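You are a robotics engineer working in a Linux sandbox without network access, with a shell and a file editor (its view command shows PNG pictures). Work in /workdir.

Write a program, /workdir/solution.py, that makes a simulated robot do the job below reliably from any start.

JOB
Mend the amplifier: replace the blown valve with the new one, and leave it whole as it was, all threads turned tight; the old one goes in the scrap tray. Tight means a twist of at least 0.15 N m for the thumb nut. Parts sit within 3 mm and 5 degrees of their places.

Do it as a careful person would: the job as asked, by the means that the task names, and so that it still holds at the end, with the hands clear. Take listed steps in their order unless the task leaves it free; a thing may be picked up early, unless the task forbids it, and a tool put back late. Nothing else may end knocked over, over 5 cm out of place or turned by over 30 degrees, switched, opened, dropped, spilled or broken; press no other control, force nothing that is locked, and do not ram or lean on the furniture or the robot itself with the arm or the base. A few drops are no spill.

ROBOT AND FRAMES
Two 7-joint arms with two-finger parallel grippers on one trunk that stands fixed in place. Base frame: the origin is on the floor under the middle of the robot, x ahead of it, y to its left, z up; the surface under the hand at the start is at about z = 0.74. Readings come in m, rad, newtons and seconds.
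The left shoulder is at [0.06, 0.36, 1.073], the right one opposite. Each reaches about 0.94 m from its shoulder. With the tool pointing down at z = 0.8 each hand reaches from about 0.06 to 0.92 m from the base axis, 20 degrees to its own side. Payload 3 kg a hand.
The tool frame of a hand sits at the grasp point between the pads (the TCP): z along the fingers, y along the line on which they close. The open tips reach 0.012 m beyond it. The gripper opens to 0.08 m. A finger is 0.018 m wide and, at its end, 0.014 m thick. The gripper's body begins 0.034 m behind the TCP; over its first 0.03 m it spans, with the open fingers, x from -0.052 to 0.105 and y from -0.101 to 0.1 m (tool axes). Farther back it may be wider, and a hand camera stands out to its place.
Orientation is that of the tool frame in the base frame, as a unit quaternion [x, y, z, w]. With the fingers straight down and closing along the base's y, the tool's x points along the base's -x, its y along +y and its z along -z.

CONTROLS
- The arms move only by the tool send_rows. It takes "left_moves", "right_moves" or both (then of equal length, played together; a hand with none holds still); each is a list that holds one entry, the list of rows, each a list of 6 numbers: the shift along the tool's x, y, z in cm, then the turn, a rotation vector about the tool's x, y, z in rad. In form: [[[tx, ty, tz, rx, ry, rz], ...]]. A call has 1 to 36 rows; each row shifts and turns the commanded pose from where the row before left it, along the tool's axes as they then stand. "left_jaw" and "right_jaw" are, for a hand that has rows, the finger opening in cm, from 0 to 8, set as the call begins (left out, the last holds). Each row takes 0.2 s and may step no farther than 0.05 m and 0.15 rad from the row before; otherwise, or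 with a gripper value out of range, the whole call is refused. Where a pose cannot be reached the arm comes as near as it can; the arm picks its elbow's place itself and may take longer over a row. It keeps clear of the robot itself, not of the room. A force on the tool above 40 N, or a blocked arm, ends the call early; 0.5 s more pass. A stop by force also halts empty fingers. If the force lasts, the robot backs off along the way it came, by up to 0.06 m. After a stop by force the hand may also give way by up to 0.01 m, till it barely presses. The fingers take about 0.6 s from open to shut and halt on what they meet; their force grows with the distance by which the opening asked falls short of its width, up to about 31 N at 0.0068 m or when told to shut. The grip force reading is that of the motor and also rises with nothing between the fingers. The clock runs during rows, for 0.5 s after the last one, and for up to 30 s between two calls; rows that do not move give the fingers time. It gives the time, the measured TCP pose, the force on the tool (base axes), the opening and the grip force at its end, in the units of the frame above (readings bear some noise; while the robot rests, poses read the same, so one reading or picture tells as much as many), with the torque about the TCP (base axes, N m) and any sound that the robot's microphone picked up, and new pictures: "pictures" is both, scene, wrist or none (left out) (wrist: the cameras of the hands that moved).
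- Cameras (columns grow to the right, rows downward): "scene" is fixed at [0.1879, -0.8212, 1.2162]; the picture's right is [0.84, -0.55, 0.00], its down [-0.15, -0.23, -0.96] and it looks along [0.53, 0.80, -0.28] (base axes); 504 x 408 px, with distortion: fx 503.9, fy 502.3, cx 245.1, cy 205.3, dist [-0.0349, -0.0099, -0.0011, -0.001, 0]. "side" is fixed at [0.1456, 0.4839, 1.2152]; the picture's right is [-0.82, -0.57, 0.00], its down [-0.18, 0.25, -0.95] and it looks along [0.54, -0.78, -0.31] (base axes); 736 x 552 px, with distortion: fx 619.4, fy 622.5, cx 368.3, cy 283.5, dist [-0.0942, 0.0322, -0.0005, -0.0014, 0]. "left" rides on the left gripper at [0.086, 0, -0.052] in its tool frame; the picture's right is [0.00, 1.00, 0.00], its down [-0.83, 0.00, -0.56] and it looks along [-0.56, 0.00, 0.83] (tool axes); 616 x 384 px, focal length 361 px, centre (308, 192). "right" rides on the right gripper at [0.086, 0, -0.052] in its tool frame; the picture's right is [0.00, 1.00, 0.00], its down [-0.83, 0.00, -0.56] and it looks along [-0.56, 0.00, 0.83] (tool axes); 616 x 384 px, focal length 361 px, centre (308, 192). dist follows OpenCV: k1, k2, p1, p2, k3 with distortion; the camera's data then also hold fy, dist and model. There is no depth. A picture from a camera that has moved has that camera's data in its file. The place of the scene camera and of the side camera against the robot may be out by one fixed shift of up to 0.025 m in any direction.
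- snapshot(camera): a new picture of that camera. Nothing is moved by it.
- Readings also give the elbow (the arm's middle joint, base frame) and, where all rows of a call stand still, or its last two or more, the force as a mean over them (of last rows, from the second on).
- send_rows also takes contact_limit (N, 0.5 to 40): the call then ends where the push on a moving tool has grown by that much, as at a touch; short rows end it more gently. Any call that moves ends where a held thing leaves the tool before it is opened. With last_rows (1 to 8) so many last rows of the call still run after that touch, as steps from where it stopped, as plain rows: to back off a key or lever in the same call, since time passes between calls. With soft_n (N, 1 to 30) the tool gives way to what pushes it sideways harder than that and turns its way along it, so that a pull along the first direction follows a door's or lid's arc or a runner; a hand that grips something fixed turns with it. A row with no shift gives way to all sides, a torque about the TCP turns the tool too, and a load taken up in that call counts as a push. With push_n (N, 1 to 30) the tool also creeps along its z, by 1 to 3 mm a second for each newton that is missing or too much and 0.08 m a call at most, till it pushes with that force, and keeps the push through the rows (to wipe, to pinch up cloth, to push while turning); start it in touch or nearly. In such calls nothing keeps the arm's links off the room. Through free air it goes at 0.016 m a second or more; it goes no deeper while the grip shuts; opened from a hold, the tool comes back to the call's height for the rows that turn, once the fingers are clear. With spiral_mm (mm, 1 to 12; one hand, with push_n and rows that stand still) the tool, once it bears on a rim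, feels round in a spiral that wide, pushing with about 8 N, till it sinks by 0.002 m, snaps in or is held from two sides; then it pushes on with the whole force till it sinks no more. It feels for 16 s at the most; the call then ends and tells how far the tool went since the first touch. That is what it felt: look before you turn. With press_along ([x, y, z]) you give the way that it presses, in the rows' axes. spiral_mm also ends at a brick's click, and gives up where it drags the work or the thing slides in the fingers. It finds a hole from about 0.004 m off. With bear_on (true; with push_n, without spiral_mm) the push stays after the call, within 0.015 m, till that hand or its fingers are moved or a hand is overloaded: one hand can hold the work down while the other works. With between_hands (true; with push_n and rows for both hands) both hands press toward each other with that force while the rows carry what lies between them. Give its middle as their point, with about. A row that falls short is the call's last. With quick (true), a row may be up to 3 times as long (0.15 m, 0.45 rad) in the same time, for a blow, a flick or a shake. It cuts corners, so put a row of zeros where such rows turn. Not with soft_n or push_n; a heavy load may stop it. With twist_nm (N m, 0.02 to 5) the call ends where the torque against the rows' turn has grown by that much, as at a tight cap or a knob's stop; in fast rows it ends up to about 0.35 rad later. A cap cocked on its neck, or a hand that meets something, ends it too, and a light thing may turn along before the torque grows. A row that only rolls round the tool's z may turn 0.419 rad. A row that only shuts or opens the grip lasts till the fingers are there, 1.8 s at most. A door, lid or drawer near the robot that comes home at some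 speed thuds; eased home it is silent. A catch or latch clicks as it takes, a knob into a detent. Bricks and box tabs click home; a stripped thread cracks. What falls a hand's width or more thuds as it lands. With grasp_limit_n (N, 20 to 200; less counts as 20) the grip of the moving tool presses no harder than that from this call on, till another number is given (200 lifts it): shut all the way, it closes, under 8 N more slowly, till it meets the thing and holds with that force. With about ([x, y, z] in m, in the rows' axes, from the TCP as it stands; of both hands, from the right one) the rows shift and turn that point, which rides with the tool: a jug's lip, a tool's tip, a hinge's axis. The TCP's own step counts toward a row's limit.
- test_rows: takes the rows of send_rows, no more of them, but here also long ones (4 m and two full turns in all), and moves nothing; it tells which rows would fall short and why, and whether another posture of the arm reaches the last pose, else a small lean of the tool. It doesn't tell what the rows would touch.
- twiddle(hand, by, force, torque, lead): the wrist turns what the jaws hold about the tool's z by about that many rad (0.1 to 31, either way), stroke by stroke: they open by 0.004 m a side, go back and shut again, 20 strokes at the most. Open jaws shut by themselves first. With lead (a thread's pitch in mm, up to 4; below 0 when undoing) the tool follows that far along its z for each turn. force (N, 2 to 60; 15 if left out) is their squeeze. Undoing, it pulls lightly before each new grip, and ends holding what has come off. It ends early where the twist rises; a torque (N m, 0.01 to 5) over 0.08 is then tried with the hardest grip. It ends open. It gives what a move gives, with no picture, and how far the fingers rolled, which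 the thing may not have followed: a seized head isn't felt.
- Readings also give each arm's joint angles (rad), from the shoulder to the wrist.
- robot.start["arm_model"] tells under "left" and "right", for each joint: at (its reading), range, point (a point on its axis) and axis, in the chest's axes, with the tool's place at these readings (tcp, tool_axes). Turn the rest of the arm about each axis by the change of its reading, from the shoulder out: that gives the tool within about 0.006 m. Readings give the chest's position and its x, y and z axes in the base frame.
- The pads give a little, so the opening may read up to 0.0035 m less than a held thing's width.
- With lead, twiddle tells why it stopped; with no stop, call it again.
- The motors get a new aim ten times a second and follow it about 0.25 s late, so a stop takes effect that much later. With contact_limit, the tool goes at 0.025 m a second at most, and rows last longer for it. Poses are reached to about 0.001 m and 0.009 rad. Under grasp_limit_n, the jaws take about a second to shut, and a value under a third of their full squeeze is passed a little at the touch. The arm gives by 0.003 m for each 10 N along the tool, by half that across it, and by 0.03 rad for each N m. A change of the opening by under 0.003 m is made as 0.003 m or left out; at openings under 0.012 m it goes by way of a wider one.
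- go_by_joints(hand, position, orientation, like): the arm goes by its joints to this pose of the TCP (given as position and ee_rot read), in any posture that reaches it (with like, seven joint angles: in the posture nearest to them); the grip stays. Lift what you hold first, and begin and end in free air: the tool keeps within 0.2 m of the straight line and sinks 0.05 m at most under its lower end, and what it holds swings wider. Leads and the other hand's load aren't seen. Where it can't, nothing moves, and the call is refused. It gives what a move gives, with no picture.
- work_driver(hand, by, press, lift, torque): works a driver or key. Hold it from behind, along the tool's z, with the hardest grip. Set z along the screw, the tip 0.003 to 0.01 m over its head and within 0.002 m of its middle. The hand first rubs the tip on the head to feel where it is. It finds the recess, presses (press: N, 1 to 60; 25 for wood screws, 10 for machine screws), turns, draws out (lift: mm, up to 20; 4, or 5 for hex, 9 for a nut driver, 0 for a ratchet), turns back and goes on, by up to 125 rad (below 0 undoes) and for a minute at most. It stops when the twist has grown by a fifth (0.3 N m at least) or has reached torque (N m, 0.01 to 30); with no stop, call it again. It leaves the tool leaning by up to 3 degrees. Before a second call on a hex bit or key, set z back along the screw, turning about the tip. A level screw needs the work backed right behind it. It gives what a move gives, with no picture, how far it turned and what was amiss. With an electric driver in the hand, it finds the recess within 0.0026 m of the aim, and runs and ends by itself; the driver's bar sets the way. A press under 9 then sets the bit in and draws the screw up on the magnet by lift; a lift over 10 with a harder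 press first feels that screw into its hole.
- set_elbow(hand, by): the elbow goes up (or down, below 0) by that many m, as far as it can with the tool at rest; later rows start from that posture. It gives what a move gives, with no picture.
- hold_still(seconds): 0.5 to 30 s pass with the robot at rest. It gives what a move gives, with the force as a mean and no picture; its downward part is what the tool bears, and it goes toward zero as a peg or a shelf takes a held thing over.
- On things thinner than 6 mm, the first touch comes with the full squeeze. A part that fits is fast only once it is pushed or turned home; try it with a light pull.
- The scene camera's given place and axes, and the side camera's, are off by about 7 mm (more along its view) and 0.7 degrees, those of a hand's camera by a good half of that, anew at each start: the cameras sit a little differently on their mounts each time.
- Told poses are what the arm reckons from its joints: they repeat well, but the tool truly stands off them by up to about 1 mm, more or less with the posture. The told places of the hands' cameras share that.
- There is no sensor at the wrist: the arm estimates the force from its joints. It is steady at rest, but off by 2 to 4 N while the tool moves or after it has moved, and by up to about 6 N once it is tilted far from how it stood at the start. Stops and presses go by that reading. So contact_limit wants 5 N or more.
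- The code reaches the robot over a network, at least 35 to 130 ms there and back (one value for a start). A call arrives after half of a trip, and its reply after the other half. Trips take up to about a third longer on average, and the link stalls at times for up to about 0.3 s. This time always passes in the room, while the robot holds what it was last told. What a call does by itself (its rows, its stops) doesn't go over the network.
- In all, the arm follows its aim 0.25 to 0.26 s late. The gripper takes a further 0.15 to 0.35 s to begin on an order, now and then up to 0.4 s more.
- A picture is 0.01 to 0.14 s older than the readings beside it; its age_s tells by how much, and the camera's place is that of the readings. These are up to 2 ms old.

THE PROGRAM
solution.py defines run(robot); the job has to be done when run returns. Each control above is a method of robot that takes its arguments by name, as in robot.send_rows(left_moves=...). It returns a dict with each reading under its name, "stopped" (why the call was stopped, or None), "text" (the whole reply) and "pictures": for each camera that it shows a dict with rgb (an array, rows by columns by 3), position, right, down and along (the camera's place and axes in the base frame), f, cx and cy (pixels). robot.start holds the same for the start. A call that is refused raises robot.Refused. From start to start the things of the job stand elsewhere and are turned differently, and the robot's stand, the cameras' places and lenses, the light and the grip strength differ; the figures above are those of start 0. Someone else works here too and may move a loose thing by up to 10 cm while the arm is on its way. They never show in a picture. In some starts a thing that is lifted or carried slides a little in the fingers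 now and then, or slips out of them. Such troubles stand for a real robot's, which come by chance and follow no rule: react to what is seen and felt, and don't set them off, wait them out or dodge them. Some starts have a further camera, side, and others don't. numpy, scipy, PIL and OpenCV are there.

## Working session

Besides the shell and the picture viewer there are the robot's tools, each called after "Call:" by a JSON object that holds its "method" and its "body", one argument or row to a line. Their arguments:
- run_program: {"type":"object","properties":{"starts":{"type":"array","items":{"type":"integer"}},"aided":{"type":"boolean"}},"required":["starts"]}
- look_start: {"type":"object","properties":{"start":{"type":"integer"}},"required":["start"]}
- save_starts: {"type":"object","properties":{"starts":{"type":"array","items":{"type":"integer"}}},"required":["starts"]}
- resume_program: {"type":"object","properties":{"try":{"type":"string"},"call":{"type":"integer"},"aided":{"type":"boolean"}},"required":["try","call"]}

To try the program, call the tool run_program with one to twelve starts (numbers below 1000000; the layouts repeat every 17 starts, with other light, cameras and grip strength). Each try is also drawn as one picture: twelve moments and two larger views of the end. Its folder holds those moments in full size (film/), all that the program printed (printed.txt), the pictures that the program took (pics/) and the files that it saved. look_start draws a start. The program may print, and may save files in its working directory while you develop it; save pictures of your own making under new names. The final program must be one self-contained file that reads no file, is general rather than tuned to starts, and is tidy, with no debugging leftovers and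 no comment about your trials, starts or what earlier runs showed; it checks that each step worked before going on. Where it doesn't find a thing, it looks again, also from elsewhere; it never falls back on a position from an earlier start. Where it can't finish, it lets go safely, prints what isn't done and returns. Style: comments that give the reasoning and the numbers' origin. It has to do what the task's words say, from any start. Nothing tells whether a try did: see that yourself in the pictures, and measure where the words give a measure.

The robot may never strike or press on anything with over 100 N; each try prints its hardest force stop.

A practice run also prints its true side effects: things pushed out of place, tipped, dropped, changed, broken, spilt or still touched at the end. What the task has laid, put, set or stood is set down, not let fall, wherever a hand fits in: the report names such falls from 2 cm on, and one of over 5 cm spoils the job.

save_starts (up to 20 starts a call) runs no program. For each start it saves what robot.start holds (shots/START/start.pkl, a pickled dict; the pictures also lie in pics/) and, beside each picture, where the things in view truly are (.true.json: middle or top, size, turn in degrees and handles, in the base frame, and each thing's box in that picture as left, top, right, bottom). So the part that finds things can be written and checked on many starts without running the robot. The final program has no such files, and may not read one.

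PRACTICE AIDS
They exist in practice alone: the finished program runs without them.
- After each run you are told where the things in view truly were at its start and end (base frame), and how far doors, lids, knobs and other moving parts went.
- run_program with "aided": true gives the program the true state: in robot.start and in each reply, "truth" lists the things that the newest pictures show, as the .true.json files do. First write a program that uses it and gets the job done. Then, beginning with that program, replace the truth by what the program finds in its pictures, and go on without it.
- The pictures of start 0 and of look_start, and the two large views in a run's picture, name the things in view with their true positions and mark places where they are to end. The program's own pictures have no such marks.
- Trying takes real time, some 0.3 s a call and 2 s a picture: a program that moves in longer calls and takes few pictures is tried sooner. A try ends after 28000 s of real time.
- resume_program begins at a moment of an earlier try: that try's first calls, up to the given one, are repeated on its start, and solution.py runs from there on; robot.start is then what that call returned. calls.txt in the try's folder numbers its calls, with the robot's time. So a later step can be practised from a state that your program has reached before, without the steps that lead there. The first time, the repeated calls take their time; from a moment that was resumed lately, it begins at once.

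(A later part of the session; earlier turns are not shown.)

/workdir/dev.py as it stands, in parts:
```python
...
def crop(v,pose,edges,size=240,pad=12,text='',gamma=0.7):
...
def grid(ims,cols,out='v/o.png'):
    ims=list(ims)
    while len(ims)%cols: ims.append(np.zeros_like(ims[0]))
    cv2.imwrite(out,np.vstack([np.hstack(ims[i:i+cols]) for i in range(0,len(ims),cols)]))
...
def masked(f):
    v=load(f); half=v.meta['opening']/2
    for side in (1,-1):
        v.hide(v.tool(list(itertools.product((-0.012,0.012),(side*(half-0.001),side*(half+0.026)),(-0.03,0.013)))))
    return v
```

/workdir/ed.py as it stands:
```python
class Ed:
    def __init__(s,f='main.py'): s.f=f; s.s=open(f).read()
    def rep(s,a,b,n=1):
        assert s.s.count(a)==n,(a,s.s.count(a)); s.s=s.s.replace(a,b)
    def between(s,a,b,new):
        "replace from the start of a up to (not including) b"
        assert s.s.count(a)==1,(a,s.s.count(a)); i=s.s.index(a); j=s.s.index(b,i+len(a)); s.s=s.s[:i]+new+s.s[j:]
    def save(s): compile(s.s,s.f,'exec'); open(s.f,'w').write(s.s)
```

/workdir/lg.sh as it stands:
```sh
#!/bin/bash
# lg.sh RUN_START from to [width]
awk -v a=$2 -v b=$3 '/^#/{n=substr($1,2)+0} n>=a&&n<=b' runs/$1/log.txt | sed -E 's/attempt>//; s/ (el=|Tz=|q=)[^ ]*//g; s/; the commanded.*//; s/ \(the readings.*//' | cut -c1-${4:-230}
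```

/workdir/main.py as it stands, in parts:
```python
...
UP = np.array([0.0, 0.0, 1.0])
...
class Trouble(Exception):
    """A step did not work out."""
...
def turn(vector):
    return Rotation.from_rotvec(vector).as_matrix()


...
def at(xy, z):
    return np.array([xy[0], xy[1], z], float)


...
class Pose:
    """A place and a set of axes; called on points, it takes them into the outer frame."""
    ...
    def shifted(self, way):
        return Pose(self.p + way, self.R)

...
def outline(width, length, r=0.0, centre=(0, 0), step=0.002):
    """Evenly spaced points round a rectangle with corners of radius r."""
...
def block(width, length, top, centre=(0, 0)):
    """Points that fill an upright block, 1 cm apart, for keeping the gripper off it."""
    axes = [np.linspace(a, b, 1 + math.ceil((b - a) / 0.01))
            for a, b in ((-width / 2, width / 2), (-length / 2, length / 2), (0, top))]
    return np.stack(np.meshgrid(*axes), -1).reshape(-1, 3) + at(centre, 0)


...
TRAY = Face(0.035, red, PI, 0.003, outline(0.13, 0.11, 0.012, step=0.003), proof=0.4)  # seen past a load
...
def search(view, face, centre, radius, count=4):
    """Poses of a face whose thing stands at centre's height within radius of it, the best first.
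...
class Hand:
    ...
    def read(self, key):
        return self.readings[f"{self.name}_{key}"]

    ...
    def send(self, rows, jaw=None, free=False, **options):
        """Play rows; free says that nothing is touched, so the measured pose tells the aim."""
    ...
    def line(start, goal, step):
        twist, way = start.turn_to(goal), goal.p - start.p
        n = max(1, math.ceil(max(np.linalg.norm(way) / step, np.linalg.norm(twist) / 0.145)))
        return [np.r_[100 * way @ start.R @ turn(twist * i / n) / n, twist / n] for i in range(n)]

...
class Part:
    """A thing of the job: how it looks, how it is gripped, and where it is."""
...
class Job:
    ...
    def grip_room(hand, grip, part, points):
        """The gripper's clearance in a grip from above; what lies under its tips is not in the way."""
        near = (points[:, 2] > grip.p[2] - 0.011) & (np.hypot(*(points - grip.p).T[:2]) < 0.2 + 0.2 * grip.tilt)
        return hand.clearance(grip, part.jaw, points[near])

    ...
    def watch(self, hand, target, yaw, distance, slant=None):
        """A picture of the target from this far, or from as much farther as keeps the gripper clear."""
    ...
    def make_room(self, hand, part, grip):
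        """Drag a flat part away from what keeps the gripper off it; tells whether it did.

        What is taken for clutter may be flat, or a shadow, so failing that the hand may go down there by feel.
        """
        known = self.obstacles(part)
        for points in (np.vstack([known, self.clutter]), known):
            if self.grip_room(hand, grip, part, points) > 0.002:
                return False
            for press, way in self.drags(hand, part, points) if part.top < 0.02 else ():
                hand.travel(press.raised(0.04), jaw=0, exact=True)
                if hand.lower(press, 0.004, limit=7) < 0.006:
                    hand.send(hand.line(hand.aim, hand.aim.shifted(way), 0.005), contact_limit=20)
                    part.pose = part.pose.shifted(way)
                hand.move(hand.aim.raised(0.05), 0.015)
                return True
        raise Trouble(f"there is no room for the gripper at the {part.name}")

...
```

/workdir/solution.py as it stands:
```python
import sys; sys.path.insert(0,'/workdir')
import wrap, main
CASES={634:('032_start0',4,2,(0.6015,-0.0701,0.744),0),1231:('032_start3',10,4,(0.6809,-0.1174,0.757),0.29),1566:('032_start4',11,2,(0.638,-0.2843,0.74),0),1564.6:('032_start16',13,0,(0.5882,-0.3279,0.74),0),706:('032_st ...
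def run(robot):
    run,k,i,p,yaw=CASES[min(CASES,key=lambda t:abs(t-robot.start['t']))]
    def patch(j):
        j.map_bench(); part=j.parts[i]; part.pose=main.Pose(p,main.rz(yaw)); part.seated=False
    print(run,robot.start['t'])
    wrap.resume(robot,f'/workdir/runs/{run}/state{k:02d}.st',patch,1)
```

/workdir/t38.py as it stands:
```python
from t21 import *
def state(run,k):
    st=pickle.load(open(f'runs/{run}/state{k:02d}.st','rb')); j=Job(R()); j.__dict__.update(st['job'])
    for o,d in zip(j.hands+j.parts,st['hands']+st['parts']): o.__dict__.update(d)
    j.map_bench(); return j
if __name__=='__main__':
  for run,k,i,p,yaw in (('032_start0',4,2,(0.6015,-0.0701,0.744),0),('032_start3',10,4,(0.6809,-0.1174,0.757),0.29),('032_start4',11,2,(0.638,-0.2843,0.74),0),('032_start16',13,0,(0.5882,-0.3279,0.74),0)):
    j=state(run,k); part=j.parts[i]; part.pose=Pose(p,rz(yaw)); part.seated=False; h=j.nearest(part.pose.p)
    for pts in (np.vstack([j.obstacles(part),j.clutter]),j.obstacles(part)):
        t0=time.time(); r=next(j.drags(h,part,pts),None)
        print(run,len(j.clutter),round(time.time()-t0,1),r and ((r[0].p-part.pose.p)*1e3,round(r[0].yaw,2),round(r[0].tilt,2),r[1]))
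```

```bash
cd /workdir; ./lg.sh 033_start0 0 36 200 | sed -E 's/position=.* p=/p=/'
```

```text
    STEP 4 take off the retainer's nut after call 0
#1 t=635 r put_aside>take>fetch>locate>views>watch>travel>rise>move  p=[0.5104, -0.1056, 1.0116] yaw=0.378 q7=0.13 F=[0.2, -1.7, -0.3] o=0.0801 g=0.1 
#2 t=637 r put_aside>take>fetch>locate>views>watch>travel>swing position=[0.5762394844135759, -0.16437352759392057, 1.012] orientation=[-0.6087614290087207, 0.7933533402912352, 0.0, 0.0] like=[0.36222
#3 t=638 r put_aside>take>fetch>locate>views>watch>travel>move jaw=8.0 p=[0.5755, -0.1646, 0.9802] yaw=1.305 q7=-0.94 F=[0.3, -0.8, 0.7] o=0.0801 g=0.1 
#4 t=638 PIC p000_right_views-watch.pkl
    SIGHT retainer's nut at [0.6015, -0.0697, 0.751] yaw -0.0 tilt 0.0 ERR [0.5, 1.3, 0.0] yaw -139.0 truetilt 0
#5 t=639 r put_aside>take>fetch>make_room>travel>rise>move  p=[0.5754, -0.1645, 1.0118] yaw=1.305 q7=-0.94 F=[-0.1, -1.1, -0.8] o=0.0801 g=0.1 
#6 t=641 r put_aside>take>fetch>make_room>travel>swing position=[0.6014704342814197, -0.06967438546733484, 1.012] orientation=[-0.4861562261102347, 0.8738719149934128, 0.0, 0.0] like=[0.49217096487926
#7 t=642 r put_aside>take>fetch>make_room>travel>move jaw=0 p=[0.6009, -0.0699, 0.9714] yaw=1.018 q7=-0.64 F=[-0.6, -2.1, 1.5] o=0.0 g=23.9 
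#8 t=650 r put_aside>take>fetch>make_room>travel>lower contact_limit=10 p=[0.6014, -0.0699, 0.811] yaw=1.018 q7=-0.75 F=[0.7, -1.4, 1.0] o=0.0 g=24.6 
#9 t=650 r put_aside>take>fetch>make_room>travel>move jaw=0 p=[0.6013, -0.07, 0.8109] yaw=1.018 q7=-0.75 F=[0.7, -1.6, 1.1] o=0.0 g=24.1 
#10 t=651 r put_aside>take>fetch>make_room>travel>move  p=[0.6014, -0.07, 0.81] yaw=1.018 q7=-0.75 F=[1.3, -0.6, 0.7] o=0.0 g=24.5 
#11 t=656 r put_aside>take>fetch>make_room>lower contact_limit=7 p=[0.6016, -0.0686, 0.7704] yaw=1.018 q7=-0.76 F=[-1.4, -2.2, 0.0] o=0.0 g=24.2 stopped in row 23 (right hand): touch
#12 t=658 r put_aside>take>fetch>make_room contact_limit=20 p=[0.575, -0.084, 0.7706] yaw=1.018 q7=-0.78 F=[0.3, 0.4, 0.1] o=0.0 g=24.4 
#14 t=660 r put_aside>take>fetch>make_room>move  p=[0.5752, -0.0849, 0.8205] yaw=1.018 q7=-0.74 F=[-0.2, -1.6, -2.6] o=0.0 g=24.3 
#16 t=662 r put_aside>take>fetch>locate>views>watch>travel>rise>move  p=[0.5749, -0.0854, 1.0125] yaw=1.018 q7=-0.59 F=[-0.4, -0.7, -2.4] o=0.0 g=24.9 
#17 t=665 r put_aside>take>fetch>locate>views>watch>travel>swing position=[0.5064766601603901, -0.015661373459838424, 1.012] orientation=[0.3826834323650899, 0.9238795325112867, 0.0, 0.0] like=[0.6569
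#18 t=667 r put_aside>take>fetch>locate>views>watch>travel>move jaw=8.0 p=[0.507, -0.0167, 0.9806] yaw=-0.784 q7=1.42 F=[-0.4, -1.5, 0.1] o=0.0794 g=0.1 
#19 t=667 PIC p001_right_views-watch.pkl
    SIGHT retainer's nut at [0.5991, -0.0723, 0.751] yaw -0.0 tilt 0.0 ERR [0.1, 0.7, 0.0] yaw -139.0 truetilt 0
#20 t=668 r put_aside>take>fetch>make_room>travel>rise>move  p=[0.5066, -0.0165, 1.0126] yaw=-0.784 q7=1.42 F=[-0.1, -1.8, -1.5] o=0.0794 g=0.0 
#21 t=672 r put_aside>take>fetch>make_room>travel>swing position=[0.5991341222271351, -0.07225425599325444, 1.012] orientation=[-0.5952915890327192, 0.803509753535637, 0.0, 0.0] like=[0.49025698828547
#22 t=673 r put_aside>take>fetch>make_room>travel>move jaw=0 p=[0.599, -0.0721, 0.9718] yaw=1.273 q7=-0.67 F=[-0.4, -2.4, -0.5] o=0.0 g=16.5 
#23 t=680 r put_aside>take>fetch>make_room>travel>lower contact_limit=10 p=[0.5996, -0.0721, 0.8099] yaw=1.273 q7=-0.55 F=[-1.5, -2.0, 0.6] o=0.0 g=16.4 
#24 t=681 r put_aside>take>fetch>make_room>travel>move jaw=0 p=[0.5996, -0.072, 0.8102] yaw=1.273 q7=-0.55 F=[-1.6, -2.2, 0.4] o=0.0 g=16.9 
#25 t=682 r put_aside>take>fetch>make_room>travel>move  p=[0.5985, -0.0721, 0.8102] yaw=1.283 q7=-0.56 F=[-1.2, -3.6, -0.3] o=0.0 g=16.6 
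#26 t=683 r put_aside>take>fetch>make_room>travel>move  p=[0.5995, -0.0727, 0.8103] yaw=1.273 q7=-0.55 F=[-1.2, -2.8, -1.1] o=0.0 g=16.6 
#27 t=683 r put_aside>take>fetch>make_room>travel>move  p=[0.5996, -0.0728, 0.8093] yaw=1.273 q7=-0.54 F=[-1.8, -2.7, -0.3] o=0.0 g=17.1 
#28 t=688 r put_aside>take>fetch>make_room>lower contact_limit=7 p=[0.5995, -0.0717, 0.7704] yaw=1.274 q7=-0.52 F=[-0.4, -3.0, 1.4] o=0.0 g=16.5 stopped in row 22 (right hand): touch
#29 t=690 r put_aside>take>fetch>make_room contact_limit=20 p=[0.5743, -0.0868, 0.7703] yaw=1.274 q7=-0.50 F=[1.2, -1.1, 0.6] o=0.0 g=16.8 
#31 t=692 r put_aside>take>fetch>make_room>move  p=[0.5739, -0.0867, 0.8204] yaw=1.274 q7=-0.55 F=[-0.2, -0.3, -1.5] o=0.0 g=16.4 
#33 t=694 r put_aside>take>fetch>locate>views>watch>travel>rise>move  p=[0.573, -0.0867, 1.0128] yaw=1.273 q7=-0.71 F=[0.1, -1.5, -2.8] o=0.0 g=16.5 
#34 t=697 r put_aside>take>fetch>locate>views>watch>travel>swing position=[0.4886300275981346, -0.038454687212645056, 1.012] orientation=[0.258819045102521, 0.9659258262890682, 0.0, 0.0] like=[0.64360
#35 t=698 r put_aside>take>fetch>locate>views>watch>travel>move jaw=8.0 p=[0.4889, -0.0389, 0.98] yaw=-0.524 q7=1.19 F=[0.7, -1.2, 0.1] o=0.0801 g=0.2 
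#36 t=698 PIC p002_right_views-watch.pkl
    SIGHT retainer's nut at [0.5977, -0.0726, 0.751] yaw -0.0 tilt 0.0 ERR [0.7, 0.4, 0.0] yaw -140.0 truetilt 0
```

```bash
cd /workdir; cat > e12.py <<'E'
from ed import Ed
e=Ed()
e.rep('''                    hand.send(hand.line(hand.aim, hand.aim.shifted(way), 0.005), contact_limit=20)
''','''                    hand.send([[0] * 6] * 6 + hand.line(hand.aim, hand.aim.shifted(way), 0.006),
                              push_n=7, press_along=(-UP @ hand.aim.R).tolist())
''')
e.save()
E
python3 e12.py; sed -i 's/^def run(robot):/main.TRIES=2\ndef run(robot):/' solution.py
```

```text
(no output)
```

Call:
{"method": "resume_program", "body": {
  "try": "032_start0",
  "call": 417,
  "aided": true
}}

```text
start 0: the program ran to its end; ended at 921 s after 215 calls; force stops 0; side effects: none; picture: runs/034_start0/film.png
truly, at the start (base frame, m): valve retainer middle [0.706, -0.195, 0.884], turned -90.0 degrees; valve cage middle [0.706, -0.195, 0.864], turned -90.0 degrees; valve middle [0.706, -0.15, 0.837], turned -90.0 degrees; valve middle [0.554, -0.271, 0.794], turned -101.0 degrees; thumb nut middle [0.706, -0.195, 0.895], turned -90.0 degrees; thumb nut middle [0.706, -0.094, 0.922], turned -90.0 degrees; thumb nut middle [0.706, -0.296, 0.922], turned -90.0 degrees; blown valve middle [0.706, -0.24, 0.837], turned -90.0 degrees; scrap top [0.565, -0.108, 0.744], turned -78.0 degrees; valve holder middle [0.554, -0.271, 0.751], turned -101.0 degrees; diffuser block middle [0.591, -0.483, 0.781], turned -96.0 degrees; diffuser block middle [0.515, -0.485, 0.757], turned -90.0 degrees; scrap tray middle [0.565, -0.108, 0.757], turned -78.0 degrees; diffuser block middle [0.667, -0.483, 0.781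], turned -91.0 degrees; diffuser block middle [0.515, -0.56, 0.757], turned -84.0 degrees; diffuser block middle [0.588, -0.56, 0.769], turned -87.0 degrees
truly, at the end (base frame, m): valve retainer middle [0.706, -0.195, 0.884], turned -90.0 degrees; valve cage middle [0.4, 0.229, 0.814], turned -90.0 degrees; valve middle [0.706, -0.15, 0.837], turned -90.0 degrees; valve middle [0.554, -0.271, 0.794], turned -101.0 degrees; thumb nut middle [0.593, -0.076, 0.751], turned 49.0 degrees; thumb nut middle [0.48, 0.2, 0.747], turned 59.0 degrees; thumb nut middle [0.601, 0.09, 0.747], turned 112.0 degrees; blown valve middle [0.706, -0.24, 0.837], turned -90.0 degrees; scrap top [0.563, -0.109, 0.744], turned -78.0 degrees
032_start0 633.7
Stopped: could not pick up the retainer's nut. Not done: take off the retainer's nut.
```

```bash
cd /workdir; ./lg.sh 034_start0 10 60 220 | sed -E 's/position=.*//' | grep -v -E "watch|travel>"
```

```text
#13 t=658 r put_aside>take>fetch>make_room>lower contact_limit=7 p=[0.6026, -0.0687, 0.7706] yaw=1.018 q7=-0.76 F=[-1.2, -1.3, 1.8] o=0.0 g=24.0 stopped in row 23 (right hand): touch
#14 t=661 r put_aside>take>fetch>make_room push_n=7 press_along=[1.9047704540592606e-18, -1.9655255476884716e-19, 1.0000000000000007] p=[0.5762, -0.0844, 0.7703] yaw=1.018 q7=-0.78 F=[0.2, -1.1, 6.0] o=0.0 g=24.1 
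#16 t=662 r put_aside>take>fetch>make_room>move  p=[0.5757, -0.0842, 0.818] yaw=1.018 q7=-0.74 F=[-1.5, -1.7, -2.1] o=0.0 g=23.6 
    SIGHT retainer's nut at [0.5866, -0.0797, 0.751] yaw -0.0 tilt 0.0 ERR [-0.4, 0.3, 0.0] yaw -139.0 truetilt 0
#27 t=681 PIC p002_right_take-fetch.pkl
    SIGHT retainer's nut at [0.5869, -0.0797, 0.751] yaw -0.0 tilt 0.0 ERR [-0.1, 0.3, 0.0] yaw -139.0 truetilt 0
#28 t=682 r put_aside>take>fetch>close_on>move jaw=3.7 p=[0.5866, -0.0803, 0.7976] yaw=-0.524 q7=0.78 F=[-1.3, -0.9, 1.7] o=0.0367 g=0.2 
#29 t=683 r put_aside>take>fetch>close_on>move  p=[0.5873, -0.0792, 0.7975] yaw=-0.524 q7=0.79 F=[-1.3, -1.1, 0.6] o=0.0367 g=0.0 
#30 t=684 r put_aside>take>fetch>close_on>move  p=[0.5872, -0.0793, 0.7985] yaw=-0.524 q7=0.79 F=[-0.7, -2.9, 0.3] o=0.0367 g=0.0 
#31 t=684 r put_aside>take>fetch>close_on>move  p=[0.5866, -0.0799, 0.7975] yaw=-0.524 q7=0.78 F=[-1.2, -2.2, 1.5] o=0.0367 g=0.0 
#32 t=686 r put_aside>take>fetch>close_on>lower contact_limit=8 p=[0.5874, -0.0801, 0.7874] yaw=-0.524 q7=0.78 F=[-1.0, -3.1, 2.7] o=0.0367 g=0.0 stopped in row 3 (right hand): touch
#33 t=687 r put_aside>take>fetch>close_on>lower  p=[0.586, -0.0804, 0.7886] yaw=-0.524 q7=0.78 F=[-0.8, -2.6, 0.2] o=0.0367 g=0.0 
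#34 t=688 r put_aside>take>fetch>close_on>lower contact_limit=8 p=[0.5861, -0.0801, 0.7874] yaw=-0.524 q7=0.78 F=[0.5, -2.5, 1.3] o=0.0367 g=0.1 stopped in row 2 (right hand): touch
#35 t=689 r put_aside>take>fetch>close_on>lower  p=[0.5861, -0.08, 0.7893] yaw=-0.524 q7=0.78 F=[-0.2, -3.0, -0.3] o=0.0367 g=0.1 
#36 t=689 r put_aside>take>fetch>close_on>grip jaw=3.7 p=[0.5861, -0.08, 0.7892] yaw=-0.524 q7=0.78 F=[-0.1, -3.0, -0.3] o=0.0367 g=0.0 
#38 t=691 r put_aside>take>fetch>close_on>move  p=[0.5862, -0.0805, 0.8391] yaw=-0.524 q7=0.82 F=[0.0, 0.0, -1.6] o=0.0367 g=0.1 
    SIGHT retainer's nut at [0.5877, -0.0792, 0.751] yaw -0.0 tilt 0.0 ERR [-0.3, 0.8, 0.0] yaw -139.0 truetilt 0
#49 t=708 PIC p004_right_take-fetch.pkl
    SIGHT retainer's nut at [0.588, -0.0783, 0.751] yaw -0.0 tilt 0.0 ERR [-0.0, 1.7, 0.0] yaw -139.0 truetilt 0
#50 t=709 r put_aside>take>fetch>close_on>move jaw=3.7 p=[0.5882, -0.0781, 0.7977] yaw=0.261 q7=0.02 F=[-0.8, -1.7, 0.1] o=0.0374 g=0.0 
#51 t=711 r put_aside>take>fetch>close_on>lower contact_limit=8 p=[0.5879, -0.0791, 0.7874] yaw=0.261 q7=0.01 F=[-0.7, -0.4, 1.1] o=0.0374 g=0.1 stopped in row 3 (right hand): touch
#52 t=711 r put_aside>take>fetch>close_on>lower  p=[0.588, -0.0775, 0.7893] yaw=0.261 q7=0.02 F=[0.1, -1.5, -0.1] o=0.0374 g=0.0 
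#53 t=712 r put_aside>take>fetch>close_on>lower contact_limit=8 p=[0.5883, -0.0777, 0.7872] yaw=0.261 q7=0.01 F=[0.1, -1.2, 1.3] o=0.0374 g=0.0 stopped in row 2 (right hand): touch
#54 t=713 r put_aside>take>fetch>close_on>lower  p=[0.588, -0.0776, 0.7886] yaw=0.261 q7=0.02 F=[0.1, -1.4, -0.1] o=0.0374 g=0.2 
#55 t=714 r put_aside>take>fetch>close_on>grip jaw=3.7 p=[0.5882, -0.0776, 0.7887] yaw=0.261 q7=0.02 F=[0.1, -1.4, -0.2] o=0.0374 g=0.0 
#57 t=716 r put_aside>take>fetch>close_on>move  p=[0.5879, -0.078, 0.8391] yaw=0.261 q7=0.05 F=[-1.2, -0.4, -2.3] o=0.0374 g=0.0 
```

```bash
cd /workdir; cat > e13.py <<'E'
from ed import Ed
e=Ed()
e.rep('''        tub = [p for p in block(0.13, 0.11, 0.035) if p[2] == 0 or abs(p[0]) > 0.06 or abs(p[1]) > 0.05]
        self.tray = Part("scrap tray", TRAY, np.array(tub))
''','''        walls = [at(p, z) for p in np.vstack([outline(0.13, 0.11, step=0.007), outline(0.12, 0.1, 0.008, step=0.007)])
                 for z in np.linspace(0.005, TRAY.height, 4)]
        self.tray = Part("scrap tray", TRAY, np.vstack([block(0.13, 0.11, 0), walls]))
''')
e.rep('''            if self.grip_room(hand, grip, part, points) > 0.002:
                return False
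            for press''','''            room = self.grip_room(hand, grip, part, points)
            if room > 0.006:  # things are known to about 4 mm
                return False
            for press''')
e.rep('''                return True
        raise Trouble(f"there is no room for the gripper at the {part.name}")
''','''                return True
        if room <= 0:
            raise Trouble(f"there is no room for the gripper at the {part.name}")
        return False
''')
e.rep('''itertools.product((0.03, 0.05, 0.08, 0.12, 0.16)''','''itertools.product((0.045, 0.07, 0.1, 0.15)''')
e.rep('''part, points) > 0.01 for grip in part.grips)):''','''part, points) > 0.012 for grip in part.grips)):''')
e.save()
E
python3 e13.py; python3 t38.py
```

```text
032_start0 3153 0.7 (array([ 0.,  0., 26.]), 0.75, 0.0, array([-0.04, -0.02,  0.  ]))
032_start0 3153 0.7 (array([ 0.,  0., 26.]), 0.75, 0.0, array([-0.04, -0.02,  0.  ]))
032_start3 2889 0.5 (array([ 0.,  0., 20.]), 0.11, 0.0, array([-0.05,  0.05,  0.  ]))
032_start3 2889 0.4 (array([ 0.,  0., 20.]), 0.11, 0.0, array([-0.05,  0.05,  0.  ]))
032_start4 3309 0.7 None
032_start4 3309 0.5 (array([ 5.32,  2.2 , 27.85]), 0.39, 0.25, array([-0.03, -0.1 ,  0.  ]))
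032_start16 3708 0.9 (array([ 2.14,  0.13, 28.85]), 0.06, 0.5, array([-0.04,  0.02,  0.  ]))
032_start16 3708 0.8 (array([ 2.14,  0.13, 28.85]), 0.06, 0.5, array([-0.04,  0.02,  0.  ]))
```

Call:
{"method": "resume_program", "body": {
  "try": "032_start0",
  "call": 417,
  "aided": true
}}

```text
start 0: the program ran to its end; ended at 739 s after 70 calls; force stops 0; side effects: none; picture: runs/035_start0/film.png
truly, at the start (base frame, m): valve retainer middle [0.706, -0.195, 0.884], turned -90.0 degrees; valve cage middle [0.706, -0.195, 0.864], turned -90.0 degrees; valve middle [0.706, -0.15, 0.837], turned -90.0 degrees; valve middle [0.554, -0.271, 0.794], turned -101.0 degrees; thumb nut middle [0.706, -0.195, 0.895], turned -90.0 degrees; thumb nut middle [0.706, -0.094, 0.922], turned -90.0 degrees; thumb nut middle [0.706, -0.296, 0.922], turned -90.0 degrees; blown valve middle [0.706, -0.24, 0.837], turned -90.0 degrees; scrap top [0.565, -0.108, 0.744], turned -78.0 degrees; valve holder middle [0.554, -0.271, 0.751], turned -101.0 degrees; diffuser block middle [0.591, -0.483, 0.781], turned -96.0 degrees; diffuser block middle [0.515, -0.485, 0.757], turned -90.0 degrees; scrap tray middle [0.565, -0.108, 0.757], turned -78.0 degrees; diffuser block middle [0.667, -0.483, 0.781], turned -91.0 degrees; diffuser block middle [0.515, -0.56, 0.757], turned -84.0 degrees; diffuser block middle [0.588, -0.56, 0.769], turned -87.0 degrees
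truly, at the end (base frame, m): valve retainer middle [0.706, -0.195, 0.884], turned -90.0 degrees; valve cage middle [0.4, 0.229, 0.814], turned -90.0 degrees; valve middle [0.706, -0.15, 0.837], turned -90.0 degrees; valve middle [0.554, -0.271, 0.794], turned -101.0 degrees; thumb nut middle [0.54, 0.002, 0.747], turned 79.0 degrees; thumb nut middle [0.48, 0.2, 0.747], turned 59.0 degrees; thumb nut middle [0.601, 0.09, 0.747], turned 112.0 degrees; blown valve middle [0.706, -0.24, 0.837], turned -90.0 degrees; scrap top [0.562, -0.107, 0.744], turned -79.0 degrees
032_start0 633.7
The new valve is in, and the amplifier is closed and tight.
```

Call:
{"method": "resume_program", "body": {
  "try": "032_start16",
  "call": 1018,
  "aided": true
}}

```text
start 16: the program ran to its end; ended at 1760 s after 114 calls; force stops 0; side effects: none; picture: runs/036_start16/film.png
truly, at the start (base frame, m): valve retainer middle [0.656, -0.245, 0.884], turned -90.0 degrees; valve cage middle [0.656, -0.245, 0.864], turned -90.0 degrees; valve middle [0.656, -0.2, 0.837], turned -90.0 degrees; valve middle [0.516, -0.438, 0.794], turned -63.0 degrees; thumb nut middle [0.656, -0.245, 0.895], turned -90.0 degrees; thumb nut middle [0.656, -0.144, 0.922], turned -90.0 degrees; thumb nut middle [0.656, -0.346, 0.922], turned -90.0 degrees; blown valve middle [0.656, -0.29, 0.837], turned -90.0 degrees; scrap top [0.511, -0.099, 0.744], turned -84.0 degrees; diffuser block middle [0.541, -0.533, 0.781], turned -96.0 degrees; diffuser block middle [0.465, -0.535, 0.757], turned -90.0 degrees; valve holder middle [0.516, -0.438, 0.751], turned -63.0 degrees; scrap tray middle [0.511, -0.099, 0.757], turned -84.0 degrees
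truly, at the end (base frame, m): valve retainer middle [0.656, -0.245, 0.884], turned -90.0 degrees; valve cage middle [0.656, -0.245, 0.864], turned -90.0 degrees; valve middle [0.656, -0.2, 0.837], turned -90.0 degrees; valve middle [0.655, -0.29, 0.837], turned -90.0 degrees; thumb nut middle [0.655, -0.245, 0.895], turned 126.0 degrees; thumb nut middle [0.61, 0.03, 0.747], turned 30.0 degrees; thumb nut middle [0.655, -0.346, 0.922], turned -26.0 degrees; blown valve middle [0.501, -0.104, 0.76], turned 128.0 degrees; scrap top [0.511, -0.099, 0.744], turned -84.0 degrees; diffuser block middle [0.465, -0.61, 0.757], turned -84.0 degrees; diffuser block middle [0.465, -0.535, 0.757], turned -90.0 degrees; diffuser block middle [0.465, -0.76, 0.757], turned -85.0 degrees; diffuser block middle [0.541, -0.533, 0.781], turned -96.0 degrees; diffuser block middle [0.538, -0.61, 0.769], turned -87.0 degrees
032_start16 1564.6
The new valve is in, and the amplifier is closed and tight.
```

```bash
cd /workdir; for r in 035_start0 036_start16; do ./lg.sh $r 0 70 200 | sed -E 's/position=.*//; s/press_along=\[[^]]*\]//' | grep -v -E "watch|travel>|close_on>move" | head -32; done
```

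```text
    STEP 4 take off the retainer's nut after call 0
    SIGHT retainer's nut at [0.6017, -0.0697, 0.751] yaw -0.0 tilt 0.0 ERR [0.7, 1.3, 0.0] yaw -139.0 truetilt 0
#11 t=656 r put_aside>take>fetch>make_room>lower contact_limit=7 p=[0.6023, -0.0694, 0.7705] yaw=0.754 q7=-0.48 F=[-1.5, -3.3, 1.7] o=0.0 g=24.7 stopped in row 22 (right hand): touch
#12 t=659 r put_aside>take>fetch>make_room push_n=7  p=[0.5643, -0.092, 0.7705] yaw=0.754 q7=-0.51 F=[1.6, -1.2, 7.8] o=0
#14 t=661 r put_aside>take>fetch>make_room>move  p=[0.5629, -0.0924, 0.8161] yaw=0.754 q7=-0.46 F=[0.2, -0.7, -2.0] o=0.0 g=24.3 
#15 t=662 r put_aside>take>fetch>make_room>move  p=[0.5647, -0.0923, 0.8208] yaw=0.754 q7=-0.46 F=[0.0, -1.9, -1.8] o=0.0 g=24.9 
    SIGHT retainer's nut at [0.568, -0.0914, 0.751] yaw -0.0 tilt 0.0 ERR [-0.0, 0.6, 0.0] yaw -139.0 truetilt 0
#26 t=680 PIC p002_right_take-fetch.pkl
    SIGHT retainer's nut at [0.5679, -0.0914, 0.751] yaw -0.0 tilt 0.0 ERR [-0.1, 0.6, 0.0] yaw -139.0 truetilt 0
#31 t=686 r put_aside>take>fetch>close_on>lower contact_limit=8 p=[0.5679, -0.091, 0.7589] yaw=-0.790 q7=1.18 F=[-0.5, -1.8, 1.1] o=0.0367 g=0.0 
#32 t=687 r put_aside>take>fetch>close_on>grip jaw=0 p=[0.5678, -0.091, 0.7588] yaw=-0.790 q7=1.18 F=[-0.4, -1.7, 1.1] o=0.0242 g=30.7 
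#33 t=688 r put_aside>take>fetch>grip_across>release>grip jaw=3.7 p=[0.5678, -0.091, 0.7588] yaw=-0.790 q7=1.18 F=[-0.4, -1.9, 1.2] o=0.0372 g=0.2 
#35 t=690 r put_aside>take>fetch>grip_across>release>move  p=[0.5679, -0.0918, 0.8033] yaw=-0.790 q7=1.19 F=[-1.4, -2.9, -0.1] o=0.0372 g=0.1 
#46 t=709 r put_aside>take>fetch>grip_across>close_on>lower contact_limit=8 p=[0.5685, -0.0919, 0.758] yaw=0.781 q7=-0.33 F=[0.6, -1.7, 0.6] o=0.0372 g=0.0 
#47 t=710 r put_aside>take>fetch>grip_across>close_on>grip jaw=0 p=[0.5684, -0.0918, 0.758] yaw=0.781 q7=-0.33 F=[0.7, -1.6, 0.7] o=0.0242 g=31.1 
#48 t=710 PIC p003_right_lift-note_hold.pkl
    HOLD retainer's nut at [0.5684, -0.0917, 0.7531] yaw 0.0 tilt 0.0 ERR [-0.6, -0.7, 2.1] yaw -139.0 truetilt 2 sup0 0.80
#49 t=712 r put_aside>take>fetch>lift  p=[0.5679, -0.0917, 0.7722] yaw=0.781 q7=-0.33 F=[-0.2, -1.7, -1.5] o=0.0242 g=30.9 
#50 t=713 r put_aside>take>fetch>lift>move  p=[0.5683, -0.0915, 0.7828] yaw=0.781 q7=-0.33 F=[-0.2, -2.7, -1.5] o=0.0242 g=31.3 
#58 t=725 PIC p004_right_set_down-check_hold.pkl
    CHECK True retainer's nut at [0.5394, -0.0001, 0.7777] yaw 30.3 tilt 0.6 ERR [0.4, -1.1, 1.7] yaw -139.7 truetilt 2 sup0 0.80 slid [0.0, -0.2, 0.1] [-0.0, 0.5, 0.0]
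#59 t=727 r put_aside>set_down>lower contact_limit=10 p=[0.5397, 0.0003, 0.7705] yaw=1.310 q7=-0.64 F=[0.5, -2.5, 0.8] o=0.0242 g=31.6 
#60 t=729 r put_aside>set_down>lower contact_limit=6 p=[0.5401, 0.0005, 0.7541] yaw=1.310 q7=-0.63 F=[0.2, -2.3, 0.5] o=0.0242 g=30.8 stopped in row 11 (right hand): touch
#61 t=730 r put_aside>set_down>release>grip jaw=3.7 p=[0.5401, 0.0005, 0.7541] yaw=1.310 q7=-0.63 F=[0.1, -2.1, 0.3] o=0.0372 g=0.0 
#63 t=732 r put_aside>set_down>release>move  p=[0.5397, 0.0001, 0.7992] yaw=1.310 q7=-0.64 F=[0.6, -1.2, -1.4] o=0.0372 g=0.1 
#64 t=732 PIC p005_right_put_aside-set_down.pkl
    SIGHT retainer's nut at [0.54, 0.0039, 0.747] yaw -0.0 tilt 0.0 ERR [-0.0, 1.9, 0.0] yaw -169.0 truetilt 0
cpu 1
#70 t=739 PIC p006_scene_.pkl
    STEP 13 do up the right cage nut after call 0
    SIGHT right cage nut at [0.5889, -0.3276, 0.747] yaw -0.0 tilt 0.0 ERR [-0.1, 0.4, 0.0] yaw -43.0 truetilt 0
#14 t=1592 r do_up>take>fetch>make_room>lower contact_limit=7 p=[0.5909, -0.3267, 0.7691] yaw=0.061 q7=-1.69 F=[2.4, 2.9, 1.7] o=0.0 g=26.4 stopped in row 23 (right hand): touch
#15 t=1595 r do_up>take>fetch>make_room push_n=7  p=[0.5534, -0.3046, 0.7689] yaw=0.059 q7=-1.75 F=[5.2, 0.6, 7.1] o=0.0 g=25.
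#17 t=1596 r do_up>take>fetch>make_room>move  p=[0.5527, -0.3045, 0.8176] yaw=0.061 q7=-1.68 F=[3.3, 1.3, 1.3] o=0.0 g=25.2 
    SIGHT right cage nut at [0.5498, -0.3053, 0.747] yaw -0.0 tilt 0.0 ERR [-1.2, 0.7, 0.0] yaw -43.0 truetilt 0
#28 t=1617 PIC p002_right_take-fetch.pkl
    SIGHT right cage nut at [0.5508, -0.3049, 0.747] yaw -0.0 tilt 0.0 ERR [-0.2, 1.1, 0.0] yaw -43.0 truetilt 0
#30 t=1620 r do_up>take>fetch>close_on>lower contact_limit=8 p=[0.5507, -0.3054, 0.7535] yaw=-0.000 q7=0.11 F=[4.8, 2.1, 2.6] o=0.0372 g=0.0 
#31 t=1621 r do_up>take>fetch>close_on>grip jaw=0 p=[0.5512, -0.3052, 0.7536] yaw=-0.000 q7=0.11 F=[4.7, 2.0, 2.5] o=0.0236 g=32.9 
#32 t=1621 PIC p003_right_lift-note_hold.pkl
    HOLD right cage nut at [0.5508, -0.3052, 0.747] yaw 0.0 tilt 0.0 ERR [0.8, -0.2, 0.0] yaw -44.0 truetilt 0 sup0 0.96
#33 t=1624 r do_up>take>fetch>lift  p=[0.551, -0.3054, 0.7682] yaw=-0.000 q7=0.11 F=[3.4, 3.0, 0.9] o=0.0236 g=33.2 
#34 t=1624 r do_up>take>fetch>lift>move  p=[0.5509, -0.3054, 0.7786] yaw=-0.000 q7=0.11 F=[3.2, 2.1, 3.1] o=0.0236 g=33.3 
#42 t=1631 PIC p004_right_bring_over_seat-check_hold.pkl
    CHECK True right cage nut at [0.6555, -0.3449, 0.9482] yaw 46.3 tilt 0.4 ERR [0.5, 0.1, 1.2] yaw -43.7 truetilt 0 sup0 0.96 slid [-0.1, 0.3, -1.1] [-0.2, 0.1, 0.0]
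#43 t=1632 r do_up>put_on_stud>bring_over_seat>move  p=[0.6561, -0.3453, 0.942] yaw=0.816 q7=-0.80 F=[3.4, 3.1, 3.1] o=0.0236 g=33.6 
#44 t=1633 r do_up>put_on_stud>bring_over_seat>move  p=[0.6569, -0.3449, 0.9407] yaw=0.808 q7=-0.79 F=[3.2, 2.9, 2.7] o=0.0236 g=33.2 
#45 t=1634 r do_up>put_on_stud>bring_over_seat>move  p=[0.6559, -0.3459, 0.9417] yaw=0.808 q7=-0.79 F=[3.3, 2.5, 2.5] o=0.0236 g=32.5 
#46 t=1634 r do_up>put_on_stud>bring_over_seat>move  p=[0.6564, -0.3443, 0.9415] yaw=0.808 q7=-0.79 F=[2.8, 3.3, 2.1] o=0.0236 g=32.8 
#47 t=1637 r do_up>put_on_stud>lower contact_limit=6 p=[0.6561, -0.3453, 0.934] yaw=0.808 q7=-0.79 F=[3.9, 1.6, 2.5] o=0.0236 g=32.9 stopped in row 9 (right hand): touch
#48 t=1637 PIC p005_right_put_on_stud-check_hold.pkl
    CHECK True right cage nut at [0.6559, -0.3453, 0.928] yaw 46.3 tilt 0.6 ERR [-0.1, 0.7, 0.0] yaw -43.7 truetilt 0 sup0 0.96 slid [-0.2, 0.1, -0.6] [-0.5, -0.0, 0.0]
#49 t=1638 r do_up>start_thread>regrip>grip jaw=3.7 p=[0.656, -0.3453, 0.9339] yaw=0.808 q7=-0.79 F=[3.9, 2.4, 1.8] o=0.0368 g=0.0 
#50 t=1639 r do_up>start_thread>regrip  p=[0.6556, -0.3446, 0.9351] yaw=0.808 q7=-0.80 F=[3.5, 1.5, 2.1] o=0.0368 g=0.1 
#51 t=1641 r do_up>start_thread>regrip  p=[0.6554, -0.3449, 0.9353] yaw=-3.128 q7=-3.05 F=[3.5, 1.8, 0.5] o=0.0368 g=0.1 
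#52 t=1642 r do_up>start_thread>regrip>grip jaw=0 p=[0.6561, -0.3456, 0.9351] yaw=-3.134 q7=-3.04 F=[3.4, 0.8, 1.8] o=0.024 g=32.7 
#53 t=1643 r do_up>start_thread>shift  p=[0.6561, -0.3456, 0.9351] yaw=-3.134 q7=-3.04 F=[2.7, -0.3, 4.1] o=0.024 g=33.7 
#54 t=1646 r do_up>start_thread>stroke  p=[0.6557, -0.3456, 0.9344] yaw=-1.551 q7=1.48 F=[4.4, -2.4, 5.5] o=0.024 g=33.3 
    NUT [0.656, -0.346, 0.927] 91.0 0
#55 t=1647 r do_up>start_thread>shift  p=[0.6557, -0.3456, 0.9344] yaw=-1.551 q7=1.49 F=[4.8, -2.3, 4.0] o=0.024 g=32.9 
#56 t=1648 r do_up>start_thread>comes_away>shift  p=[0.6557, -0.3456, 0.9344] yaw=-1.551 q7=1.48 F=[4.3, -0.9, -0.6] o=0.024 g=33.4 
```

```bash
cd /workdir; sed -i 's/main.TRIES=2/main.TRIES=3/' solution.py; cp main.py main_036.py
```

```text
(no output)
```

Call:
{"method": "resume_program", "body": {
  "try": "032_start5",
  "call": 476,
  "aided": true
}}

```text
start 5: the program ran to its end; ended at 767 s after 39 calls; force stops 0; side effects: none; picture: runs/037_start5/film.png
truly, at the start (base frame, m): valve retainer middle [0.656, 0.005, 0.884], turned -90.0 degrees; valve cage middle [0.656, 0.005, 0.864], turned -90.0 degrees; valve middle [0.656, 0.05, 0.837], turned -90.0 degrees; valve middle [0.631, -0.196, 0.794], turned -113.0 degrees; thumb nut middle [0.656, 0.005, 0.895], turned -90.0 degrees; thumb nut middle [0.656, 0.106, 0.922], turned -90.0 degrees; thumb nut middle [0.656, -0.096, 0.922], turned -90.0 degrees; blown valve middle [0.656, -0.04, 0.837], turned -90.0 degrees; scrap top [0.497, 0.06, 0.744], turned -94.0 degrees; diffuser block middle [0.541, -0.283, 0.781], turned -96.0 degrees; diffuser block middle [0.617, -0.283, 0.781], turned -91.0 degrees; diffuser block middle [0.693,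 -0.28, 0.793], turned -95.0 degrees; diffuser block middle [0.538, -0.36, 0.769], turned -87.0 degrees; diffuser block middle [0.465, -0.285, 0.757], turned -90.0 degrees; diffuser block middle [0.465, -0.36, 0.757], turned -84.0 degrees; diffuser block middle [0.538, -0.435, 0.757], turned -95.0 degrees
truly, at the end (base frame, m): 
032_start5 705.6
The new valve is in, and the amplifier is closed and tight.
```

Call:
{"method": "resume_program", "body": {
  "try": "032_start3",
  "call": 766,
  "aided": true
}}

```text
start 3: the program ran to its end; ended at 1427 s after 120 calls; force stops 0; side effects: none; picture: runs/038_start3/film.png
truly, at the start (base frame, m): valve retainer middle [0.756, -0.145, 0.884], turned -90.0 degrees; valve cage middle [0.756, -0.145, 0.864], turned -90.0 degrees; valve middle [0.756, -0.1, 0.837], turned -90.0 degrees; valve middle [0.611, -0.35, 0.794], turned -82.0 degrees; thumb nut middle [0.756, -0.145, 0.895], turned -90.0 degrees; thumb nut middle [0.756, -0.044, 0.922], turned -90.0 degrees; thumb nut middle [0.756, -0.246, 0.922], turned -90.0 degrees; blown valve middle [0.756, -0.19, 0.837], turned -90.0 degrees; scrap top [0.621, -0.216, 0.744], turned -20.0 degrees; red plug middle [0.654, 0.256, 0.746], turned 90.0 degrees; red plug middle [0.654, 0.294, 0.746], turned 90.0 degrees; diffuser block middle [0.641, -0.433, 0.781], turned -96.0 degrees; valve holder middle [0.611, -0.35, 0.751], turned -82.0 degrees; red patch lead middle [0.753, 0.275, 0.743]; diffuser block middle [0.565, -0.435, 0.757], turned -90.0 degrees; orange plug middle [0.654, 0.328, 0.746], turned 90.0 degrees
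truly, at the end (base frame, m): valve retainer middle [0.68, -0.115, 0.764], turned -76.0 degrees; valve cage middle [0.499, 0.192, 0.814], turned 0.0 degrees; valve middle [0.755, -0.1, 0.837], turned -90.0 degrees; valve middle [0.756, -0.19, 0.837], turned -90.0 degrees; thumb nut middle [0.64, -0.09, 0.747], turned -53.0 degrees; thumb nut middle [0.62, 0.039, 0.747], turned -45.0 degrees; thumb nut middle [0.609, -0.03, 0.747], turned 21.0 degrees; blown valve middle [0.625, -0.216, 0.76], turned 88.0 degrees; scrap top [0.629, -0.216, 0.744], turned -20.0 degrees
032_start3 1230.8
Stopped: the retainer is not to be found. Not done: put the retainer back.
```

Call:
{"method": "resume_program", "body": {
  "try": "032_start4",
  "call": 1046,
  "aided": true
}}

```text
start 4: the program ran to its end; ended at 1800 s after 134 calls; force stops 6, the hardest at 40 N; side effects: none; picture: runs/039_start4/film.png
truly, at the start (base frame, m): valve retainer middle [0.706, -0.195, 0.884], turned -90.0 degrees; valve cage middle [0.706, -0.195, 0.864], turned -90.0 degrees; valve middle [0.706, -0.15, 0.837], turned -90.0 degrees; valve middle [0.589, -0.272, 0.794], turned -118.0 degrees; thumb nut middle [0.706, -0.195, 0.895], turned -90.0 degrees; thumb nut middle [0.706, -0.094, 0.922], turned -90.0 degrees; thumb nut middle [0.706, -0.296, 0.922], turned -90.0 degrees; blown valve middle [0.706, -0.24, 0.837], turned -90.0 degrees; scrap top [0.57, -0.048, 0.744], turned -100.0 degrees; diffuser block middle [0.591, -0.483, 0.781], turned -96.0 degrees
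truly, at the end (base frame, m): valve retainer middle [0.706, -0.195, 0.884], turned -90.0 degrees; valve cage middle [0.45, 0.22, 0.814], turned -90.0 degrees; valve middle [0.706, -0.15, 0.837], turned -90.0 degrees; valve middle [0.706, -0.24, 0.837], turned -90.0 degrees; thumb nut middle [0.706, -0.195, 0.895], turned -20.0 degrees; thumb nut middle [0.559, 0.089, 0.747], turned 44.0 degrees; thumb nut middle [0.56, -0.151, 0.747], turned 113.0 degrees; blown valve middle [0.561, -0.051, 0.76], turned 112.0 degrees; scrap top [0.57, -0.048, 0.744], turned -100.0 degrees
032_start4 1565.8
The new valve is in, and the amplifier is closed and tight.
```

```bash
cd /workdir; for r in 037_start5 038_start3 039_start4; do echo == $r; ./lg.sh $r 0 200 190 | sed -E 's/position=.*//; s/press_along=\[[^]]*\]//' | grep -E "SIGHT|TROUBLE|make_room(>lower)? |HOLD|CHECK|SPOT|limit at|Error|File" | head -16; done
```

```text
== 037_start5
    SIGHT retainer at [0.3103, 0.3183, 0.744] yaw 90.1 tilt 0.0 ERR [-0.7, -0.7, 0.0] yaw -179.9 truetilt 180
    SIGHT retainer at [0.3101, 0.3185, 0.744] yaw 90.2 tilt 0.0 ERR [-0.9, -0.5, 0.0] yaw -179.8 truetilt 180
    HOLD retainer at [0.3105, 0.319, 0.744] yaw 90.1 tilt 0.0 ERR [-1.5, 0.0, -0.0] yaw -179.9 truetilt 180 sup0 0.80
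    CHECK True retainer at [0.3905, 0.3207, 0.7757] yaw 90.6 tilt 0.0 ERR [-1.5, 0.7, -0.3] yaw 179.6 truetilt 180 sup0 0.80 slid [-0.3, -0.2, -0.3] [-0.1, -0.0, -0.0]
    SIGHT retainer at [0.39, 0.3198, 0.744] yaw 90.6 tilt 0.0
== 038_start3
    SIGHT retainer none; truth [([0.68, -0.115, 0.764], 162)]
    SIGHT retainer none; truth [([0.68, -0.115, 0.764], 162)]
    TROUBLE the right hand did not get to [ 0.817 -0.128  1.045]: out of reach
    SIGHT retainer none; truth [([0.68, -0.115, 0.764], 162)]
    SIGHT retainer none; truth [([0.68, -0.115, 0.764], 162)]
    SIGHT retainer none; truth [([0.68, -0.115, 0.764], 162)]
    TROUBLE the retainer is not to be found
    TROUBLE the retainer fell and is not to be found
    SIGHT retainer none; truth [([0.68, -0.115, 0.764], 162)]
    SIGHT retainer none; truth [([0.68, -0.115, 0.764], 162)]
    TROUBLE the right hand did not get to [ 0.819 -0.126  1.044]: out of reach
    SIGHT retainer none; truth [([0.68, -0.115, 0.764], 162)]
    SIGHT retainer none; truth [([0.68, -0.115, 0.764], 162)]
    SIGHT retainer none; truth [([0.68, -0.115, 0.764], 162)]
    TROUBLE the retainer is not to be found
== 039_start4
    SIGHT retainer's nut at [0.6386, -0.2843, 0.747] yaw -0.0 tilt 0.0 ERR [0.6, 0.7, 0.0] yaw -90.0 truetilt 0
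#14 t=1591 r do_up>take>fetch>make_room>lower contact_limit=7 p=[0.644, -0.2825, 0.7679] yaw=0.389 q7=-0.74 F=[0.9, -1.2, -0.4] o=0.0 g=27.4 stopped in row 22 (right hand): touch
#15 t=1596 r do_up>take>fetch>make_room push_n=7  p=[0.6192, -0.3785, 0.7678] yaw=0.392 q7=-0.96 F=[0.6, 1.8, 6.6
    SIGHT retainer's nut at [0.6131, -0.3807, 0.747] yaw -0.0 tilt 0.0 ERR [1.1, 0.3, 0.0] yaw -90.0 truetilt 0
#32 t=1627 r do_up>take>fetch>make_room>lower contact_limit=7 p=[0.6126, -0.3803, 0.7662] yaw=-1.085 q7=1.01 F=[-0.6, 0.4, 0.8] o=0.0 g=28.5 stopped in row 23 (right hand): touch
#33 t=1630 r do_up>take>fetch>make_room push_n=7  p=[0.5919, -0.3427, 0.7661] yaw=-1.085 q7=1.08 F=[1.4, -2.2, 6
    SIGHT retainer's nut at [0.5927, -0.3421, 0.747] yaw -0.0 tilt 0.0 ERR [0.7, 0.9, 0.0] yaw -90.0 truetilt 0
    SIGHT retainer's nut at [0.5928, -0.3417, 0.747] yaw -0.0 tilt 0.0 ERR [0.8, 1.3, 0.0] yaw -90.0 truetilt 0
    HOLD retainer's nut at [0.5931, -0.342, 0.7474] yaw -0.0 tilt 0.0 ERR [1.1, 2.0, 0.4] yaw -90.0 truetilt 0 sup0 0.90
    CHECK True retainer's nut at [0.7065, -0.1939, 0.92] yaw -0.4 tilt 0.2 ERR [0.5, 2.1, 0.0] yaw -90.4 truetilt 0 sup0 0.90 slid [-0.1, -0.2, -0.2] [0.0, -0.2, -0.0]
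    CHECK True retainer's nut at [0.7065, -0.1931, 0.901] yaw -0.4 tilt 0.2 ERR [0.5, 1.9, -0.0] yaw -92.4 truetilt 0 sup0 0.90 slid [-0.2, 0.3, 0.4] [0.1, -0.3, -0.0]
```

```bash
cd /workdir; cat > t39.py <<'E'
from t32 import *
fs=sorted(glob.glob('runs/032_start3/p09*views-watch.pkl')+glob.glob('runs/032_start3/p10[0-3]*views-watch.pkl'))
L=open('runs/032_start3/log.txt').read().split('\n'); i=[k for k,l in enumerate(L) if 'retainer slipped' in l][0]
fs=['runs/032_start3/'+l.split()[-1] for l in L[i:] if ' PIC ' in l and 'watch' in l][:6]; print(fs)
ims=[]
for g in (fs[:3],fs[3:]):
    vs=[masked(f) for f in g]; target=np.array([0.7567,-0.1456,0.79]); out=[]; t0=time.time()
    for z in np.arange(BENCH,0.965,0.008):
        for v in vs:
            for guess in search(v,RETAINER,at(target,z),0.08 if g[0]==fs[0] else 0.25)[:2]:
                for a in (0,0.27,-0.27):
                    p=fit(vs,RETAINER.edges,guess@Pose(R=turn([a,0,0])),(0.005,0.005,0.005,0.05,0.05,0.05),reaches=(8,5,3,2)); out.append((p.support,a,p))
    out.sort(key=lambda x:-x[0]); print(len(out),time.time()-t0,[(round(float(s),2),a,p.p.round(3).tolist(),round(p.R[2,1],2)) for s,a,p in out[:4]])
    ims+=[crop(v,out[0][2] if out else Pose((0.68,-0.115,0.76)),RETAINER.edges,size=300,pad=50) for v in vs]
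grid(ims,6)
E
python3 t39.py
```

```text
['runs/032_start3/p082_right_views-watch.pkl', 'runs/032_start3/p083_right_views-watch.pkl', 'runs/032_start3/p084_right_views-watch.pkl', 'runs/032_start3/p085_right_views-watch.pkl', 'runs/032_start3/p086_right_views-watch.pkl', 'runs/032_start3/p087_right_views-watch.pkl']
36 44.49739098548889 [(0.9, -0.27, [0.679, -0.117, 0.76], np.float64(-0.26)), (0.69, -0.27, [0.679, -0.118, 0.761], np.float64(-0.26)), (0.57, 0, [0.683, -0.116, 0.751], np.float64(-0.13)), (0.56, -0.27, [0.682, -0.127, 0.762], np.float64(-0.26))]
75 93.5444746017456 [(0.91, -0.27, [0.679, -0.117, 0.76], np.float64(-0.26)), (0.71, -0.27, [0.681, -0.117, 0.756], np.float64(-0.2)), (0.64, 0, [0.684, -0.115, 0.75], np.float64(-0.11)), (0.64, -0.27, [0.682, -0.127, 0.762], np.float64(-0.27))]
```

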